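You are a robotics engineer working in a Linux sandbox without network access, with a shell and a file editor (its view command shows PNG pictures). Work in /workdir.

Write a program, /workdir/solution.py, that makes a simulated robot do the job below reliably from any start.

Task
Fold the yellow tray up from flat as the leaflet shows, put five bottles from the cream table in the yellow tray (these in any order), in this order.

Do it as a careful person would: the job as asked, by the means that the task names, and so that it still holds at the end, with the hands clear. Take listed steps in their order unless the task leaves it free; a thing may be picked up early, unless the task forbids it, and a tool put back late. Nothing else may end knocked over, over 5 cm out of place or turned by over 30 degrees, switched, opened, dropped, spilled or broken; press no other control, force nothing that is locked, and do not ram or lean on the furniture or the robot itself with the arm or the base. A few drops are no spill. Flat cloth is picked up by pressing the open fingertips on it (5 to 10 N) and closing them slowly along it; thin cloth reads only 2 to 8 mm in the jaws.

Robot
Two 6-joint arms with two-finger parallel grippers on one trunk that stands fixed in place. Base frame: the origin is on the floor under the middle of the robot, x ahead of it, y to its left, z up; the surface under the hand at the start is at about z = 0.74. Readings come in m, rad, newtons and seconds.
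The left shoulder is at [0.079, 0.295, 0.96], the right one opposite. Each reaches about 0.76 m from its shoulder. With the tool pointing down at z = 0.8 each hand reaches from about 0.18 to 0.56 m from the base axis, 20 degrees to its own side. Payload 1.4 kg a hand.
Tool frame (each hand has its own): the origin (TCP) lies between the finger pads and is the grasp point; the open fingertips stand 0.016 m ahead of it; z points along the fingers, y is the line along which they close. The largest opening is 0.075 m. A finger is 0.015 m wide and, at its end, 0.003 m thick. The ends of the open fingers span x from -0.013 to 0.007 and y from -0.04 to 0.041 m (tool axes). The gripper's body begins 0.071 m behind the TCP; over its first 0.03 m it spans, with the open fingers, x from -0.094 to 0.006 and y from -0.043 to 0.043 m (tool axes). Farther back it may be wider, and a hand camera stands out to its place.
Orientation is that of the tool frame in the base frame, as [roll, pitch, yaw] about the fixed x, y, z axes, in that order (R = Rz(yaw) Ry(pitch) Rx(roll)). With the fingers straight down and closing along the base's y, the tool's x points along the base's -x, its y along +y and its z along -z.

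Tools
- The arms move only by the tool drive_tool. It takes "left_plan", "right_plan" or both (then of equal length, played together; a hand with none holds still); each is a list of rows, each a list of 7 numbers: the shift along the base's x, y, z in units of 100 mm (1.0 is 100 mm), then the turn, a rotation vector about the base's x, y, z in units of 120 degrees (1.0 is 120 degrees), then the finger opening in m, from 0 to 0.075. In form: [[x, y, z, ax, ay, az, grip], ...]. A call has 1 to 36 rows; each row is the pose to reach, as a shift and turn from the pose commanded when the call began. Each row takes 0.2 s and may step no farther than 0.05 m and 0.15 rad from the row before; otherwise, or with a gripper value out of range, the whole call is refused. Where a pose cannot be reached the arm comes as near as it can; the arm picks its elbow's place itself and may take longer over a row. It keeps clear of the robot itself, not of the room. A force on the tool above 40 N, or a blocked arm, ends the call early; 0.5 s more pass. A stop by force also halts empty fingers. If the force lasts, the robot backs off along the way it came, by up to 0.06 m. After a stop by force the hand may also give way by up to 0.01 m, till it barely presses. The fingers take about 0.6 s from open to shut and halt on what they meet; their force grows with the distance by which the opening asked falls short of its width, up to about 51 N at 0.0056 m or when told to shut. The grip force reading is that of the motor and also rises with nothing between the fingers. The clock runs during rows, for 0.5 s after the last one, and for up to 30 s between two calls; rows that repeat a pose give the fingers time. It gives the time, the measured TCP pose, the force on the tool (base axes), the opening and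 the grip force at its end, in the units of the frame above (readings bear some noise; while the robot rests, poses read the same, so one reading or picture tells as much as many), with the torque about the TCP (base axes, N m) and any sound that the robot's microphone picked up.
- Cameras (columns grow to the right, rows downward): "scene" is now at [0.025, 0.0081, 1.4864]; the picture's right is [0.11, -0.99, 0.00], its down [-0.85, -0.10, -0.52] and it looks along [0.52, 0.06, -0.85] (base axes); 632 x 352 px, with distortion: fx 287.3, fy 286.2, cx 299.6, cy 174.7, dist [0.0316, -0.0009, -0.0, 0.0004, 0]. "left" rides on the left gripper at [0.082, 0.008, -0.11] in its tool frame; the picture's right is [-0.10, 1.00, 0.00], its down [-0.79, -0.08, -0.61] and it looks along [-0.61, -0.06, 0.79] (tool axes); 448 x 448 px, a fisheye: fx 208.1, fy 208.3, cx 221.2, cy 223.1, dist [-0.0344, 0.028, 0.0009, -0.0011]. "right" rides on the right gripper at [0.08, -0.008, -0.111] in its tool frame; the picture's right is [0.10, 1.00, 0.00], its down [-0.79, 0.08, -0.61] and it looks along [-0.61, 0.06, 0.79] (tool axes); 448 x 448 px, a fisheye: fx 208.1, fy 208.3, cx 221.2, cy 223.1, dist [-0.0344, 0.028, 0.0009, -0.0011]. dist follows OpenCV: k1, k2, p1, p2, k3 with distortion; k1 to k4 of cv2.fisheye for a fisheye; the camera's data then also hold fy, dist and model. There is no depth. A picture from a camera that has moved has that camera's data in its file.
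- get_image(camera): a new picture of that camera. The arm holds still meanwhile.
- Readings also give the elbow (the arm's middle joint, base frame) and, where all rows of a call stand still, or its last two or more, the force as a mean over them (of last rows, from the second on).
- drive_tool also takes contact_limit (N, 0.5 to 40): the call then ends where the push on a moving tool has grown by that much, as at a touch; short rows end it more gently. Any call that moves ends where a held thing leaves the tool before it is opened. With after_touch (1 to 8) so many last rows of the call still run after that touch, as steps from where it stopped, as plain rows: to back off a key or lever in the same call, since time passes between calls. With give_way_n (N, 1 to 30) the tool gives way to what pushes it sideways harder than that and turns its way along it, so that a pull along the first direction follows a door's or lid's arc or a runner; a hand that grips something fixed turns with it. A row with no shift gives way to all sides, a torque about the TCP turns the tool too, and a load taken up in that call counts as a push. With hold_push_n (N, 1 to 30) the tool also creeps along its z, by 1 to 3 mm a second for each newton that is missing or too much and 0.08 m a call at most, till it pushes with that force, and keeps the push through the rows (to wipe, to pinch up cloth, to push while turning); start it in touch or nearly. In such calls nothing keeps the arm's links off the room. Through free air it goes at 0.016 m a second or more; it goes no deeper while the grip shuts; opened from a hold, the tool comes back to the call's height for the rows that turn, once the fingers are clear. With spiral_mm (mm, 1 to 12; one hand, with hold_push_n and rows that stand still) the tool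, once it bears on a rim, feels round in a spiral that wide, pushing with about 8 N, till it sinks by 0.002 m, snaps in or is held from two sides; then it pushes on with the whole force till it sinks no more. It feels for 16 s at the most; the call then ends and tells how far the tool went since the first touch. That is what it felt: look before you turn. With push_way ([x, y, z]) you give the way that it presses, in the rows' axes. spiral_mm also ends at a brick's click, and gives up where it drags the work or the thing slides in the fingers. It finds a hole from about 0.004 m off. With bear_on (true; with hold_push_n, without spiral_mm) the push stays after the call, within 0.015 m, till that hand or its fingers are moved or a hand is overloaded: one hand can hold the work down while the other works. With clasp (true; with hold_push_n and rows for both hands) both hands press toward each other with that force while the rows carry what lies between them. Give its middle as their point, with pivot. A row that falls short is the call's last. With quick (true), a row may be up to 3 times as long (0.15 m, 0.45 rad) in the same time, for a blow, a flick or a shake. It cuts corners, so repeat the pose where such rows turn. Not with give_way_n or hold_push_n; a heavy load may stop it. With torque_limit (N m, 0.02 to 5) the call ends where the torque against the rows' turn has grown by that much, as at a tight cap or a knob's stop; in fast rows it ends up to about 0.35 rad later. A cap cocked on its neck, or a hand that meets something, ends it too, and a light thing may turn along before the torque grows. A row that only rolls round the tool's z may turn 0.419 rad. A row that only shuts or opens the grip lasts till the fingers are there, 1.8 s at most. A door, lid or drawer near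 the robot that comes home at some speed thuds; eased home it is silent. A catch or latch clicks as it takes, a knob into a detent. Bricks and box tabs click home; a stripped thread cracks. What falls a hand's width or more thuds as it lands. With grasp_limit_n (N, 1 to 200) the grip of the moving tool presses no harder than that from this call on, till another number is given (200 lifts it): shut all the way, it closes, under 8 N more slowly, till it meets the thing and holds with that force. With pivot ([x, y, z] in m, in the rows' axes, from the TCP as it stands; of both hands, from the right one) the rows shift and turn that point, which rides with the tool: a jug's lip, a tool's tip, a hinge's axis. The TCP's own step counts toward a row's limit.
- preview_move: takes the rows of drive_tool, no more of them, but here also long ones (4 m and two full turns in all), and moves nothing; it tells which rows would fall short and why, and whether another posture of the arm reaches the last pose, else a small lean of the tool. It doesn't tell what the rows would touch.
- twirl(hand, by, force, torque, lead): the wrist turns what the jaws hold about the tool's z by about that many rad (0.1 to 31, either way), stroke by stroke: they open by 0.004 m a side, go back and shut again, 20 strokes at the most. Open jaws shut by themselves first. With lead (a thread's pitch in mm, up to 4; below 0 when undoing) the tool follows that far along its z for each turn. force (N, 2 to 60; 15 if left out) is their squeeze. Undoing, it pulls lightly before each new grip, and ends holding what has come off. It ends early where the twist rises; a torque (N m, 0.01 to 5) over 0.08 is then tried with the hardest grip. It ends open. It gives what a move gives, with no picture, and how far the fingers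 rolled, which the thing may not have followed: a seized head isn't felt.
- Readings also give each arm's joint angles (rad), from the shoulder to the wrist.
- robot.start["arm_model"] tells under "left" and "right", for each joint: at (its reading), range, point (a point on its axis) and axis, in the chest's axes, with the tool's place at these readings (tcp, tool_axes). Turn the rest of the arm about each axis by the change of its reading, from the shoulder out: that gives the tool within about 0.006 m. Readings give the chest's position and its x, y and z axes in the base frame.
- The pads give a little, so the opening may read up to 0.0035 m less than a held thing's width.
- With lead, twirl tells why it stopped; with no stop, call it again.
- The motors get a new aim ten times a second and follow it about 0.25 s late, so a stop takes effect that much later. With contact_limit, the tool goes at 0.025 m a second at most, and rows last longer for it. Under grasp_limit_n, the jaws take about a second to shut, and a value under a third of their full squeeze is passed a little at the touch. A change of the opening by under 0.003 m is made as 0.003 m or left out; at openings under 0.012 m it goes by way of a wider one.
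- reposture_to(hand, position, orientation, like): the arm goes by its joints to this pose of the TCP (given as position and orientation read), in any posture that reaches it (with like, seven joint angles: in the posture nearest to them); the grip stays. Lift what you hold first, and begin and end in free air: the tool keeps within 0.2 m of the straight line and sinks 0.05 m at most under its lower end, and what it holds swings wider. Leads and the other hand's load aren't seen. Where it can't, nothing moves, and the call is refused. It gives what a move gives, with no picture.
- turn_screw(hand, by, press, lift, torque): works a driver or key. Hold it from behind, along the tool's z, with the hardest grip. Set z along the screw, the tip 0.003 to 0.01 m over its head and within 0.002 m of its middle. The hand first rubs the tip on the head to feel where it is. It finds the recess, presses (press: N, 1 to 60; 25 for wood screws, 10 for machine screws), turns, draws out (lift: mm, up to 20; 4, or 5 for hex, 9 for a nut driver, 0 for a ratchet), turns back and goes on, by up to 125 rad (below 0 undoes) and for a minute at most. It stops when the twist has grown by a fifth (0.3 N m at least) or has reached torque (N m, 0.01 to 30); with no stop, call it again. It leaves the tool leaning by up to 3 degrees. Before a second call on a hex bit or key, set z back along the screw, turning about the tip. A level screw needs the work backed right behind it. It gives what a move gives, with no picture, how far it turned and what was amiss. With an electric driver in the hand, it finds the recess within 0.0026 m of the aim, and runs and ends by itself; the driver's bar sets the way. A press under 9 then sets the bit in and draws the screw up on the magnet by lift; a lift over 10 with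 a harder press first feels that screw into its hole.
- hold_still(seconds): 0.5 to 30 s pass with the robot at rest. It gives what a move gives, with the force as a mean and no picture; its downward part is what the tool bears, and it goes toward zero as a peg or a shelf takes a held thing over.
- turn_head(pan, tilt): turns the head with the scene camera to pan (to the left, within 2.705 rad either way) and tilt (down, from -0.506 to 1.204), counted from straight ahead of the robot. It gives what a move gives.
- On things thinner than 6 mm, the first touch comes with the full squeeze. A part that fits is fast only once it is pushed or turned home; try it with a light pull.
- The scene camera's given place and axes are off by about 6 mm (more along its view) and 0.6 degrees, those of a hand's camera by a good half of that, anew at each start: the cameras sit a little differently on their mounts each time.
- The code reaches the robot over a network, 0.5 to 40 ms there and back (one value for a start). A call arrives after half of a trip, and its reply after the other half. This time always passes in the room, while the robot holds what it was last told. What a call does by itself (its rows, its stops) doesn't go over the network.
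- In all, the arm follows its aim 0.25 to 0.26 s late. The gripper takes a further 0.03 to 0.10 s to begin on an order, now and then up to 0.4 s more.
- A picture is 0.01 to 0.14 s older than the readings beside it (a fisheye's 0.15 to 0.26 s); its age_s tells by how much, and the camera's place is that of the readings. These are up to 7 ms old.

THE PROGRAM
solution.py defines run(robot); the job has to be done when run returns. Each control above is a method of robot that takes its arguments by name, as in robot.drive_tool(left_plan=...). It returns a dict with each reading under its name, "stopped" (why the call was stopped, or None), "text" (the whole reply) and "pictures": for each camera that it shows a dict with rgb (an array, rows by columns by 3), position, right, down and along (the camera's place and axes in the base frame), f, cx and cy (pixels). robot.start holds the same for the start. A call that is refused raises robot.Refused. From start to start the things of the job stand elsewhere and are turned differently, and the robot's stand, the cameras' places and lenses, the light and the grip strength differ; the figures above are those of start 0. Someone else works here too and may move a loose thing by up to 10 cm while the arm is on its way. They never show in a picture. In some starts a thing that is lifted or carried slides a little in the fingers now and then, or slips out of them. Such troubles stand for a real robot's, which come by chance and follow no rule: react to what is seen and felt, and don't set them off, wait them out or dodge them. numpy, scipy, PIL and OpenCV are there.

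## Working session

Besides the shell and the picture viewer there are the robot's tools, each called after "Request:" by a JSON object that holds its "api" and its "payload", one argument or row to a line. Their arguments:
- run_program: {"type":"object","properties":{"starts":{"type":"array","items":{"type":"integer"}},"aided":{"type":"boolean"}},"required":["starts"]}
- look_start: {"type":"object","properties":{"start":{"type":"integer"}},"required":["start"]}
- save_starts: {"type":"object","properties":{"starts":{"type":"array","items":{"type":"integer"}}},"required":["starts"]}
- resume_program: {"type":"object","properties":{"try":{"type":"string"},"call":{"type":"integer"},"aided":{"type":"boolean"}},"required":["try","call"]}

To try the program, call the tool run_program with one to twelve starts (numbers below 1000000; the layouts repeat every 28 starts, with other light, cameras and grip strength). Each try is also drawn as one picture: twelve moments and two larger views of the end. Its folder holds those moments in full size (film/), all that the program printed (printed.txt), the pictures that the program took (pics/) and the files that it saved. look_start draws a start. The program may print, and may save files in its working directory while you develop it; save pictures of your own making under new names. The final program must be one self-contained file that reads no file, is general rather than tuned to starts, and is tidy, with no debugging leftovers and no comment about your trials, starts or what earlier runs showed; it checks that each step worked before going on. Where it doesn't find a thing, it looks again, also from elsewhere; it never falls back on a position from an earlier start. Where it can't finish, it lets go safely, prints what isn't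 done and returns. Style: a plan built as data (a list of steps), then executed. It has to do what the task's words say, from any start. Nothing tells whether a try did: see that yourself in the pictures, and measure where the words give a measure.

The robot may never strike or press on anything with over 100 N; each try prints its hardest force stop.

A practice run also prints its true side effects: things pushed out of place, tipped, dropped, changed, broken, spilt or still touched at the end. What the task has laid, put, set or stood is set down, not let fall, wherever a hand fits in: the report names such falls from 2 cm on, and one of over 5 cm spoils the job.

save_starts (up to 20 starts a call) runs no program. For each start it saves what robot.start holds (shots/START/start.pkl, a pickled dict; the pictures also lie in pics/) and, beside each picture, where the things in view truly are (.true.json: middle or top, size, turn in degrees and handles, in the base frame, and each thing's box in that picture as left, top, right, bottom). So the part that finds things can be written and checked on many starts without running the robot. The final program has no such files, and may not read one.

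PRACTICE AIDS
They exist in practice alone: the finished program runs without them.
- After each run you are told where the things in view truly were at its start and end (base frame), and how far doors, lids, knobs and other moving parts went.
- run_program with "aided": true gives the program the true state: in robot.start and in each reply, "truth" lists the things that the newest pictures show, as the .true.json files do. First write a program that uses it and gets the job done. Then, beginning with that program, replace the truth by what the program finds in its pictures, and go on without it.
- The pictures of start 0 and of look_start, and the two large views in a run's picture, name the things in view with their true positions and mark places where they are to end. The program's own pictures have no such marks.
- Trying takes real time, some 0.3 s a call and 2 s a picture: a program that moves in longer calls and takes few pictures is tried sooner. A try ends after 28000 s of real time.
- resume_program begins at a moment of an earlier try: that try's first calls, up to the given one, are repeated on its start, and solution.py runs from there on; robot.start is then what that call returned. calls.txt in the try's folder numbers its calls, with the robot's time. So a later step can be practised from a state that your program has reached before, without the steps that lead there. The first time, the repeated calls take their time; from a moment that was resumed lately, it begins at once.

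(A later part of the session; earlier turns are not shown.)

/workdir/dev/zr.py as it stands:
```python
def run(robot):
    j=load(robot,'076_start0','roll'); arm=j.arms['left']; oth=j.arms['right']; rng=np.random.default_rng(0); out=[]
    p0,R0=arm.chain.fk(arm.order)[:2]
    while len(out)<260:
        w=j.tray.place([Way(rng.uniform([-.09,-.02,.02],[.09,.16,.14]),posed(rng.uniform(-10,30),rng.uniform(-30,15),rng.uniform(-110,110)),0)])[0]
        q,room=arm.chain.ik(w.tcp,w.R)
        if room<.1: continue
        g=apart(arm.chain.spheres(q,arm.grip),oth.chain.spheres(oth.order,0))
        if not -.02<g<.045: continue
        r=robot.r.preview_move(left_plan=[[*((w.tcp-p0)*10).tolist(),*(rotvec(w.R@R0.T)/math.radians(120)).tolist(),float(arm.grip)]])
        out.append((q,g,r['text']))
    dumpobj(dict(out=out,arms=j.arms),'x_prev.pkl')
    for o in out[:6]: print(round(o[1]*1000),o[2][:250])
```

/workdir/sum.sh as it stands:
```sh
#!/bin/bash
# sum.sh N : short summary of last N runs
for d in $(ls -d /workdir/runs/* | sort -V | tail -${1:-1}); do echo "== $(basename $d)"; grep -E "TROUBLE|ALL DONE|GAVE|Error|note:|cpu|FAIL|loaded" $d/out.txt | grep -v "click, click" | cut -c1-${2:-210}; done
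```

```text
truly, at the start (base frame, m): yellow tray middle [0.536, 0.055, 0.741], turned -67.0 degrees; bottle middle [0.419, 0.28, 0.778], turned -86.0 degrees; yellow tray inside top [0.539, 0.056, 0.743], turned -67.0 degrees; bottle middle [0.67, -0.165, 0.778], turned -109.0 degrees; bottle middle [0.612, 0.3, 0.778], turned 98.0 degrees; bottle middle [0.501, -0.253, 0.778], turned -158.0 degrees; bottle middle [0.513, 0.314, 0.778], turned -30.0 degrees; yellow tray front wall middle [0.45, 0.019, 0.741], turned to 0.0 degrees (shut 90.0, open 0.0); yellow tray right front ear middle [0.506, -0.11, 0.741], turned to 0.0 degrees (shut 90.0, open 0.0); yellow tray left front ear middle [0.396, 0.148, 0.741], turned to 0.0 degrees (shut 90.0, open 0.0); yellow tray left inner wall middle [0.461, 0.231, 0.741], turned to 0.0 degrees (shut 90.0, open 0.0); yellow tray left wall top middle [0.471, 0.207, 0.741], turned to 0.0 degrees (shut 90.0, open 0.0); yellow tray left outer wall middle [0.482, 0.181, 0.741], turned to 0.0 degrees (shut 90.0, open 0.0); yellow tray right outer wall middle [0.589, -0.072, 0.741], turned to 0.0 degrees (shut 90.0, open 0.0); yellow tray right wall top middle [0.6, -0.097, 0.741], turned to 0.0 degrees (shut 90.0, open 0.0); yellow tray right inner wall middle [0.61, -0.122, 0.741], turned to 0.0 degrees (shut 90.0, open 0.0)
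truly, at the end (base frame, m): yellow tray middle [0.465, 0.021, 0.741], turned -96.0 degrees; bottle middle [0.449, 0.084, 0.781], turned -54.0 degrees; yellow tray inside top [0.469, 0.02, 0.743], turned -96.0 degrees; bottle middle [0.494, 0.082, 0.781], turned -52.0 degrees; bottle middle [0.48, -0.049, 0.781], turned 112.0 degrees; bottle middle [0.43, -0.042, 0.781], turned -169.0 degrees; bottle middle [0.467, 0.016, 0.781], turned -152.0 degrees; deer card middle [0.403, -0.452, 0.824], turned -90.0 degrees; yellow tray left wall top middle [0.477, 0.13, 0.79], turned to 90.5 degrees (shut 90.0, open 0.0); yellow tray right wall top middle [0.453, -0.089, 0.789], turned to 91.0 degrees (shut 90.0, open 0.0); yellow tray left outer wall middle [0.478, 0.134, 0.766], turned to 89.4 degrees (shut 90.0, open 0.0); yellow tray left inner wall middle [0.477, 0.126, 0.766], turned to 88.6 degrees (shut 90.0, open 0.0); yellow tray right outer wall middle [0.453, -0.092, 0.766], turned to 89.4 degrees (shut 90.0, open 0.0); yellow tray right inner wall middle [0.454, -0.085, 0.766], turned to 88.2 degrees (shut 90.0, open 0.0); yellow tray front wall middle [0.397, 0.028, 0.766], turned to 90.7 degrees (shut 90.0, open 0.0); fish card middle [0.465, -0.53, 0.824], turned -90.0 degrees
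truly, parts that move: yellow tray front wall turns from 90 (shut) to 0 (open) degrees: 0 at the start, 0 to 91.7 on the way, 90.7 at the end; yellow tray right front ear turns from 90 (shut) to 0 (open) degrees: 0 at the start, 0 to 127.3 on the way, 89.6 at the end; yellow tray left front ear turns from 90 (shut) to 0 (open) degrees: 0 at the start, 0 to 131.8 on the way, 89.6 at the end; yellow tray left inner wall turns from 90 (shut) to 0 (open) degrees: 0 at the start, 0 to 112.7 on the way, 88.6 at the end; yellow tray left wall top turns from 90 (shut) to 0 (open) degrees: 0 at the start, 0 to 99.2 on the way, 90.5 at the end; yellow tray left outer wall turns from 90 (shut) to 0 (open) degrees: 0 at the start, 0 to 90.6 on the way, 89.4 at the end; yellow tray right outer wall turns from 90 (shut) to 0 (open) degrees: 0 at the start, 0 to 90.6 on the way, 89.4 at the end; yellow tray right wall top turns from 90 (shut) to 0 (open) degrees: 0 at the start, 0 to 99.9 on the way, 91 at the end

start 14: the program ran to its end; ended at 1287 s after 460 calls; force stops 0; side effects: none; picture: runs/081_start14/film.png
truly, at the start (base frame, m): yellow tray middle [0.538, 0.076, 0.741], turned -79.0 degrees; bottle middle [0.5, 0.323, 0.778], turned -56.0 degrees; yellow tray inside top [0.542, 0.077, 0.743], turned -79.0 degrees; bottle middle [0.693, -0.197, 0.778], turned -83.0 degrees; bottle middle [0.539, -0.209, 0.778], turned 159.0 degrees; bottle middle [0.662, 0.394, 0.778], turned 59.0 degrees; bottle middle [0.578, 0.401, 0.778], turned -15.0 degrees; yellow tray left front ear middle [0.42, 0.196, 0.741], turned to 0.0 degrees (shut 90.0, open 0.0); yellow tray left inner wall middle [0.5, 0.264, 0.741], turned to 0.0 degrees (shut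 90.0, open 0.0); yellow tray left wall top middle [0.505, 0.238, 0.741], turned to 0.0 degrees (shut 90.0, open 0.0); yellow tray left outer wall middle [0.511, 0.211, 0.741], turned to 0.0 degrees (shut 90.0, open 0.0); yellow tray front wall middle [0.447, 0.058, 0.741], turned to 0.0 degrees (shut 90.0, open 0.0); yellow tray right front ear middle [0.476, -0.08, 0.741], turned to 0.0 degrees (shut 90.0, open 0.0); yellow tray left back ear middle [0.6, 0.232, 0.741], turned to 0.0 degrees (shut 90.0, open 0.0); yellow tray right outer wall middle [0.565, -0.059, 0.741], turned to 0.0 degrees (shut 90.0, open 0.0); yellow tray right wall top middle [0.57, -0.086, 0.741], turned to 0.0 degrees (shut 90.0, open 0.0)
truly, at the end (base frame, m): yellow tray middle [0.559, 0.066, 0.741], turned -96.0 degrees; bottle middle [0.538, 0.131, 0.781], turned -66.0 degrees; yellow tray inside top [0.563, 0.065, 0.743], turned -96.0 degrees; bottle middle [0.525, 0.004, 0.781], turned 123.0 degrees; bottle middle [0.589, 0.124, 0.781], turned -15.0 degrees; bottle middle [0.579, -0.007, 0.781], turned -97.0 degrees; bottle middle [0.555, 0.058, 0.781], turned 50.0 degrees; deer card middle [0.453, -0.402, 0.824], turned -90.0 degrees; fish card middle [0.515, -0.48, 0.824], turned -90.0 degrees; yellow tray left wall top middle [0.57, 0.175, 0.789], turned to 92.2 degrees (shut 90.0, open 0.0); yellow tray front wall middle [0.49, 0.073, 0.766], turned to 90.7 degrees (shut 90.0, open 0.0); yellow tray left outer wall middle [0.571, 0.178, 0.766], turned to 89.4 degrees (shut 90.0, open 0.0); yellow tray left inner wall middle [0.57, 0.171, 0.766], turned to 86.9 degrees (shut 90.0, open 0.0); yellow tray right wall top middle [0.547, -0.044, 0.789], turned to 91.7 degrees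 (shut 90.0, open 0.0); yellow tray right outer wall middle [0.546, -0.047, 0.766], turned to 89.4 degrees (shut 90.0, open 0.0); yellow tray right inner wall middle [0.547, -0.04, 0.766], turned to 87.4 degrees (shut 90.0, open 0.0)
truly, parts that move: yellow tray left front ear turns from 90 (shut) to 0 (open) degrees: 0 at the start, 0 to 131.3 on the way, 89.6 at the end; yellow tray left inner wall turns from 90 (shut) to 0 (open) degrees: 0 at the start, 0 to 110.5 on the way, 86.9 at the end; yellow tray left wall top turns from 90 (shut) to 0 (open) degrees: 0 at the start, 0 to 98.5 on the way, 92.2 at the end; yellow tray left outer wall turns from 90 (shut) to 0 (open) degrees: 0 at the start, 0 to 91 on the way, 89.4 at the end; yellow tray front wall turns from 90 (shut) to 0 (open) degrees: 0 at the start, -0.1 to 92.1 on the way, 90.7 at the end; yellow tray right front ear turns from 90 (shut) to 0 (open) degrees: 0 at the start, 0 to 130.1 on the way, 89.6 at the end; yellow tray left back ear turns from 90 (shut) to 0 (open) degrees: 0 at the start, -1.6 to 129.7 on the way, 89.6 at the end; yellow tray right outer wall turns from 90 (shut) to 0 (open) degrees: 0 at the start, 0 to 90.6 on the way, 89.4 at the end

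start 25: the program ran to its end; ended at 1143 s after 428 calls; force stops 0; side effects: none; picture: runs/081_start25/film.png
truly, at the start (base frame, m): yellow tray middle [0.544, 0.22, 0.741], turned 113.0 degrees; bottle middle [0.679, 0.47, 0.778], turned 65.0 degrees; yellow tray inside top [0.54, 0.218, 0.743], turned 113.0 degrees; bottle middle [0.489, -0.06, 0.778], turned -156.0 degrees; bottle middle [0.669, 0.395, 0.778], turned -13.0 degrees; bottle middle [0.611, -0.093, 0.778], turned -96.0 degrees; bottle middle [0.515, 0.504, 0.778], turned -96.0 degrees; deer card middle [0.453, -0.302, 0.824], turned -90.0 degrees; yellow tray right back ear middle [0.405, 0.313, 0.741], turned to 0.0 degrees (shut 90.0, open 0.0); fish card middle [0.515, -0.38, 0.824], turned -90.0 degrees; yellow tray right inner wall middle [0.469, 0.396, 0.741], turned to 0.0 degrees (shut 90.0, open 0.0); yellow tray right wall top middle [0.48, 0.372, 0.741], turned to 0.0 degrees (shut 90.0, open 0.0); yellow tray right outer wall middle [0.49, 0.346, 0.741], turned to 0.0 degrees (shut 90.0, open 0.0); car card middle [0.571, -0.458, 0.824], turned -90.0 degrees; yellow tray right front ear middle [0.574, 0.385, 0.741], turned to 0.0 degrees (shut 90.0, open 0.0); yellow tray back wall middle [0.458, 0.183, 0.741], turned to 0.0 degrees (shut 90.0, open 0.0)
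truly, at the end (base frame, m): yellow tray middle [0.538, 0.098, 0.741], turned 84.0 degrees; bottle middle [0.519, 0.168, 0.781], turned 30.0 degrees; yellow tray inside top [0.534, 0.099, 0.743], turned 84.0 degrees; bottle middle [0.54, 0.101, 0.781], turned -105.0 degrees; bottle middle [0.505, 0.037, 0.781], turned 179.0 degrees; bottle middle [0.553, 0.031, 0.781], turned -27.0 degrees; bottle middle [0.573, 0.162, 0.781], turned 44.0 degrees; deer card middle [0.453, -0.302, 0.824], turned -90.0 degrees; fish card middle [0.515, -0.38, 0.824], turned -90.0 degrees; yellow tray back wall middle [0.47, 0.105, 0.766], turned to 90.7 degrees (shut 90.0, open 0.0); yellow tray right wall top middle [0.55, 0.208, 0.789], turned to 93.6 degrees (shut 90.0, open 0.0); yellow tray right outer wall middle [0.55, 0.211, 0.766], turned to 89.4 degrees (shut 90.0, open 0.0); yellow tray right inner wall middle [0.55, 0.204, 0.765], turned to 85.5 degrees (shut 90.0, open 0.0); car card middle [0.571, -0.458, 0.824], turned -90.0 degrees; yellow tray left wall top middle [0.527, -0.011, 0.79], turned to 90.2 degrees (shut 90.0, open 0.0); yellow tray left outer wall middle [0.526, -0.015, 0.766], turned to 89.4 degrees (shut 90.0, open 0.0)
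truly, parts that move: yellow tray right back ear turns from 90 (shut) to 0 (open) degrees: 0 at the start, 0 to 132.4 on the way, 89.6 at the end; yellow tray right inner wall turns from 90 (shut) to 0 (open) degrees: 0 at the start, 0 to 109.1 on the way, 85.5 at the end; yellow tray right wall top turns from 90 (shut) to 0 (open) degrees: 0 at the start, -0.1 to 98.5 on the way, 93.6 at the end; yellow tray right outer wall turns from 90 (shut) to 0 (open) degrees: 0 at the start, 0 to 91.1 on the way, 89.4 at the end; yellow tray right front ear turns from 90 (shut) to 0 (open) degrees: 0 at the start, -1.6 to 138.2 on the way, 89.6 at the end; yellow tray back wall turns from 90 (shut) to 0 (open) degrees: 0 at the start, 0 to 92.7 on the way, 90.7 at the end; yellow tray left back ear turns from 90 (shut) to 0 (open) degrees: 0 at the start, 0 to 129.7 on the way, 89.6 at the end; yellow tray front wall turns from 90 (shut) to 0 (open) degrees: 0 at the start, 0 to 138 on the way, 89.4 at the end
```

```bash
cd /workdir; ./sum.sh 12 150 | grep -v "note:\|loaded"
```

```text
== 081_start0
!! TROUBLE 6 call 161 the left arm was stopped: stopped in row 9 (left hand): the force on the tool passed its limit at 40 N (the readings are from af
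!! TROUBLE 5 call 177 the ear sprang back | w+=77 e++=87 w-=90 e-+=-4 e--=31 | w+=79 w-=92 e++=88 e-+=126 e+-=-1 e--=35
ALL DONE t 985.1 mishaps 2
cpu 129 s
== 081_start1
!! TROUBLE 6 call 166 the ear sprang back | w+=80 e++=88 e+-=76 w-=90 e-+=87 | w+=81 w-=91 e++=88 e-+=87 o+=1 e+-=87
!! TROUBLE 7 call 192 the left arm was stopped: stopped in row 10 (left hand): the force on the tool passed its limit at 40 N (the readings are from a
!! TROUBLE 5 call 208 the ear sprang back | w+=78 e++=86 e+-=84 w-=90 e-+=-2 | w+=79 w-=92 e++=87 e-+=125 e+-=86
!! TROUBLE 5 call 224 the ear sprang back | w+=78 e++=86 e+-=86 w-=90 e-+=-1 | w+=79 w-=92 e++=87 e-+=129 e+-=86
!! TROUBLE 10 call 339 the left hand met too much resistance | w+=78 e++=85 e+-=87 w-=90 e-+=96 e--=84 o+=79 t+=53 i+=60 o-=42 | w+=79 w-=90 e++=90 e-
!! TROUBLE 4 call 356 the ear sprang back | w+=80 e++=51 e+-=88 w-=90 e-+=56 e--=43 o+=45 t+=49 i+=56 o-=39 | w+=85 w-=92 e++=87 e-+=93 o+=52 t+=56 i+
!! TROUBLE 4 call 372 the ear sprang back | w+=80 e++=50 e+-=88 w-=90 e-+=58 e--=47 o+=46 t+=48 i+=56 o-=39 | w+=85 w-=92 e++=87 e-+=94 o+=52 t+=56 i+
!! TROUBLE 4 call 388 the ear sprang back | w+=79 e++=43 e+-=88 w-=90 e-+=60 e--=49 o+=46 t+=49 i+=54 o-=38 | w+=85 w-=92 e++=86 e-+=95 o+=52 t+=50 i+
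!! TROUBLE 0 call 389 the right arm was stopped: out of reach | w+=79 e++=43 e+-=88 w-=90 e-+=60 e--=49 o+=46 t+=49 i+=54 o-=38 | w+=85 w-=92 e++=86 e
!! TROUBLE 5 call 425 the left arm was stopped: stopped in row 15 (left hand): the force on the tool passed its limit at 40 N (the readings are from a
!! TROUBLE 4 call 449 the near wall is not between the fingers | w+=80 e++=64 e+-=87 w-=90 e-+=52 e--=38 o+=47 t+=48 i+=50 o-=37 | w+=82 w-=43 e++=88 
GAVE UP
cpu 138 s
== 081_start2
!! TROUBLE 11 call 300 the tabs did not click home | w+=90 e++=90 e+-=87 w-=90 e-+=90 e--=84 o+=90 t+=90 i+=90 o-=86 t-=76 i-=97 | w+=88 w-=92 e++=90 
!! TROUBLE 11 call 345 the end does not close flat | w+=90 e++=90 e+-=80 w-=90 e-+=90 e--=92 o+=90 t+=90 i+=90 o-=90 t-=78 i-=101 | w+=88 w-=92 e++=90
  fit 354 FAIL [[108, 36]] moved [0. 0.] 0.0  | o-=14 t-=56 i-=65
!! TROUBLE 11 call 354 the left camera does not show the tray as expected | w+=90 e++=90 e+-=82 w-=90 e-+=90 e--=82 o+=90 t+=90 i+=90 o-=96 t-=78 i-=1
  fit 360 FAIL [[110, 39]] moved [0. 0.] 0.0  | 
!! TROUBLE 11 call 360 the left camera does not show the tray as expected | w+=90 e++=90 e+-=83 w-=90 e-+=90 e--=84 o+=90 t+=90 i+=90 o-=98 t-=78 i-=1
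GAVE UP
cpu 93 s
== 081_start3
!! TROUBLE 2 call 90 the right arm was stopped: out of reach | w-=47 e-+=35 | w-=48 e-+=38
!! TROUBLE 2 call 96 the right arm was stopped: out of reach | w-=46 e-+=37 | w-=48 e-+=38
!! TROUBLE 2 call 102 the right arm was stopped: out of reach | w-=46 e-+=37 | w-=48 e-+=38
!! TROUBLE 2 call 108 the right arm was stopped: out of reach | w-=46 e-+=37 | w-=48 e-+=38
GAVE UP
cpu 61 s
== 081_start4
!! TROUBLE 2 call 87 the right arm was stopped: out of reach | w-=41 e-+=38 | w-=42 e-+=38
!! TROUBLE 6 call 198 the ear sprang back | w+=79 e++=89 e+-=-2 w-=90 e-+=87 | w+=79 w-=88 e++=87 e-+=87 e+-=-1
!! TROUBLE 11 call 321 the right hand met too much resistance | w+=90 e++=90 e+-=89 w-=90 e-+=90 e--=87 o+=90 t+=90 i+=90 o-=78 | w+=88 w-=91 e++=90 e
!! TROUBLE 11 call 344 the right hand met too much resistance | w+=90 e++=90 e+-=90 w-=90 e-+=90 e--=83 o+=90 t+=90 i+=90 o-=75 t-=6 i-=2 | w+=88 w-=9
!! TROUBLE 11 call 367 the right hand met too much resistance | w+=90 e++=90 e+-=90 w-=90 e-+=90 e--=83 o+=90 t+=90 i+=90 o-=75 t-=8 | w+=88 w-=92 e++
!! TROUBLE 11 call 390 the right hand met too much resistance | w+=90 e++=90 e+-=91 w-=90 e-+=90 e--=84 o+=90 t+=90 i+=90 o-=75 t-=9 i-=-2 | w+=88 w-=
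GAVE UP
cpu 151 s
== 081_start5
!! TROUBLE 2 call 110 no free way for the right hand | w-=40 e--=38 | w-=40 e--=37
!! TROUBLE 11 call 282 the bottle is no longer there | w+=90 e++=90 e+-=84 w-=90 e-+=90 e--=86 o+=90 t+=90 i+=90 o-=39 | w+=88 w-=90 e++=90 e-+=90 o+=
!! TROUBLE 7 call 288 the bottle is no longer there | w+=90 e++=90 e+-=80 w-=90 e-+=90 e--=18 o+=90 t+=90 i+=90 o-=36 | w+=88 w-=90 e++=90 e-+=90 o+=8
!! TROUBLE 7 call 294 the bottle is no longer there | w+=90 e++=90 e+-=82 w-=90 e-+=90 e--=18 o+=90 t+=90 i+=90 o-=36 | w+=88 w-=90 e++=90 e-+=90 o+=8
!! TROUBLE 7 call 300 the bottle is no longer there | w+=90 e++=90 e+-=82 w-=90 e-+=90 e--=18 o+=90 t+=90 i+=90 o-=36 | w+=88 w-=90 e++=90 e-+=90 o+=8
!! TROUBLE 7 call 306 the bottle is no longer there | w+=90 e++=90 e+-=83 w-=90 e-+=90 e--=18 o+=90 t+=90 i+=90 o-=36 | w+=88 w-=90 e++=90 e-+=90 o+=8
GAVE UP
cpu 127 s
== 081_start6
!! TROUBLE 11 call 308 the right hand met too much resistance | w+=90 e++=90 e+-=87 w-=90 e-+=90 e--=85 o+=90 t+=90 i+=90 o-=90 t-=98 i-=28 | w+=88 w-
!! TROUBLE 11 call 329 the right arm was stopped: stopped in row 2 (right hand): the arm was blocked; the commanded pose is now the measured one | w+=
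!! TROUBLE 0 call 333 the left arm was stopped: out of reach | w+=90 e++=90 e+-=78 w-=90 e-+=90 e--=79 o+=90 t+=90 i+=90 o-=90 t-=88 i-=22 | w+=91 w-=
!! TROUBLE 11 call 352 the right arm was stopped: stopped in row 3 (right hand): the arm was blocked; the commanded pose is now the measured one | w+=
!! TROUBLE 0 call 356 the left arm was stopped: out of reach | w+=90 e++=90 e+-=78 w-=90 e-+=90 e--=79 o+=90 t+=90 i+=90 o-=90 t-=52 i-=67 | w+=91 w-=
!! TROUBLE 7 call 372 the ear sprang back | w+=90 e++=90 e+-=80 w-=90 e-+=90 e--=63 o+=90 t+=90 i+=90 o-=48 t-=52 i-=67 | w+=91 w-=91 e++=90 e-+=90 o+
!! TROUBLE 11 call 417 the end does not close flat | w+=90 e++=90 e+-=81 w-=90 e-+=90 e--=89 o+=90 t+=90 i+=90 o-=90 t-=78 i-=101 | w+=91 w-=91 e++=90
GAVE UP
cpu 115 s
== 081_start7
!! TROUBLE 11 call 299 the tabs did not click home | w+=90 e++=90 e+-=84 w-=90 e-+=90 e--=86 o+=90 t+=90 i+=90 o-=89 t-=78 i-=101 | w+=88 w-=92 e++=90
!! TROUBLE 11 call 315 the right hand met too much resistance | w+=90 e++=90 e+-=80 w-=90 e-+=90 e--=80 o+=90 t+=90 i+=90 o-=69 t-=56 i-=67 | w+=88 w-
!! TROUBLE 11 call 361 the end does not close flat | w+=90 e++=90 e+-=79 w-=90 e-+=90 e--=88 o+=90 t+=90 i+=90 o-=90 t-=78 i-=101 | w+=89 w-=92 e++=90
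  fit 370 FAIL [[101, 39]] moved [0. 0.] 0.0  | e+-=87 o-=21 t-=51 i-=61
!! TROUBLE 11 call 370 the left camera does not show the tray as expected | w+=90 e++=90 e+-=84 w-=90 e-+=90 e--=83 o+=90 t+=90 i+=90 o-=93 t-=78 i-=1
GAVE UP
cpu 88 s
== 081_start8
!! TROUBLE 2 call 140 the wall does not stay up | w+=32 e++=39 w-=90 e--=38 | w+=33 w-=87 e++=40 e--=36
!! TROUBLE 2 call 206 the wall does not stay up | w+=35 e++=41 w-=90 e--=29 | w+=36 w-=91 e++=40 e--=36
!! TROUBLE 2 call 272 the wall does not stay up | w+=34 e++=41 w-=90 e--=18 | w+=35 w-=92 e++=41 e--=33 t-=1
!! TROUBLE 2 call 341 the wall does not stay up | w+=35 e++=41 w-=90 e--=10 | w+=36 w-=88 e++=42 e--=33
GAVE UP
cpu 134 s
== 081_start9
ALL DONE t 902.9 mishaps 0
cpu 121 s
== 081_start14
!! TROUBLE 2 call 140 the wall does not stay up | w+=26 e++=37 w-=90 e-+=-1 | w-=87 e++=38 e-+=37
!! TROUBLE 2 call 209 the wall does not stay up | w+=34 e++=40 w-=90 e-+=3 | w+=28 w-=87 e++=41 e-+=37
ALL DONE t 1286.9 mishaps 2
cpu 159 s
== 081_start25
!! TROUBLE 6 call 153 the right arm was stopped: out of reach | w+=81 e++=88 w-=90 e-+=83 | w+=79 w-=54 e++=88 e-+=87 e+-=-1
!! TROUBLE 5 call 179 the right arm was stopped: out of reach | w+=77 e++=89 w-=84 | w+=79 w-=54 e++=88 e-+=87 e+-=-1
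!! TROUBLE 6 call 220 the right hand had no room to fold ear | w+=77 e++=89 w-=52 e-+=99 | w+=79 w-=54 e++=88 e-+=91 e+-=-1
ALL DONE t 1143.2 mishaps 3
cpu 177 s
```

```bash
cd /workdir; ls; wc -l src/*.py; cat ctx.sh sum.sh res.sh mk3.sh; nproc
```

```text
__pycache__
ctx.sh
dev
mk.sh
mk2.sh
mk3.sh
old
out.sh
outs.sh
pics
res.sh
runs
shots
solution.py
src
start0
sum.sh
tmp
    74 src/a_math.py
    93 src/b_kin.py
    98 src/c_cam.py
   175 src/d_rig.py
   141 src/e_tray.py
   168 src/f_sight.py
   165 src/g_room.py
   298 src/h_moves.py
   224 src/i_job.py
   463 src/j_steps.py
    36 src/k_plan.py
  1935 total
#!/bin/bash
# ctx.sh RUNPREFIX FROMCALL TOCALL
f=$(ls -d /workdir/runs/$1* | head -1)/out.txt; awk -v a=$2 -v b=$3 '{ if (match($0,/^ *(go|fit|>|note:) [0-9]+/)) { split($0,w," "); c=w[2]+0 } if (c>=a && c<=b) print }' $f | cut -c1-${4:-170}
#!/bin/bash
# sum.sh N : short summary of last N runs
for d in $(ls -d /workdir/runs/* | sort -V | tail -${1:-1}); do echo "== $(basename $d)"; grep -E "TROUBLE|ALL DONE|GAVE|Error|note:|cpu|FAIL|loaded" $d/out.txt | grep -v "click, click" | cut -c1-${2:-210}; done
#!/bin/bash
# res.sh RUN CK [LAST] : build a resume program
cd /workdir; cat > dev/zr.py <<F
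def run(robot):
    j=load(robot,'$1','$2'); DEV['loud']=${LOUD:-True}; DEV["tries"]=${TRIES:-2}; steps(j,$2+1,${3:-99})
F
./mk3.sh dev/zr.py; grep "CHECKPOINT $2 " runs/$1/out.txt
#!/bin/bash
cd /workdir; cat src/*.py dev/h.py dev/spy.py "$@" dev/tail.py > solution.py; cat src/*.py dev/h.py > tmp/L.py; python3 -m py_compile solution.py
2
```

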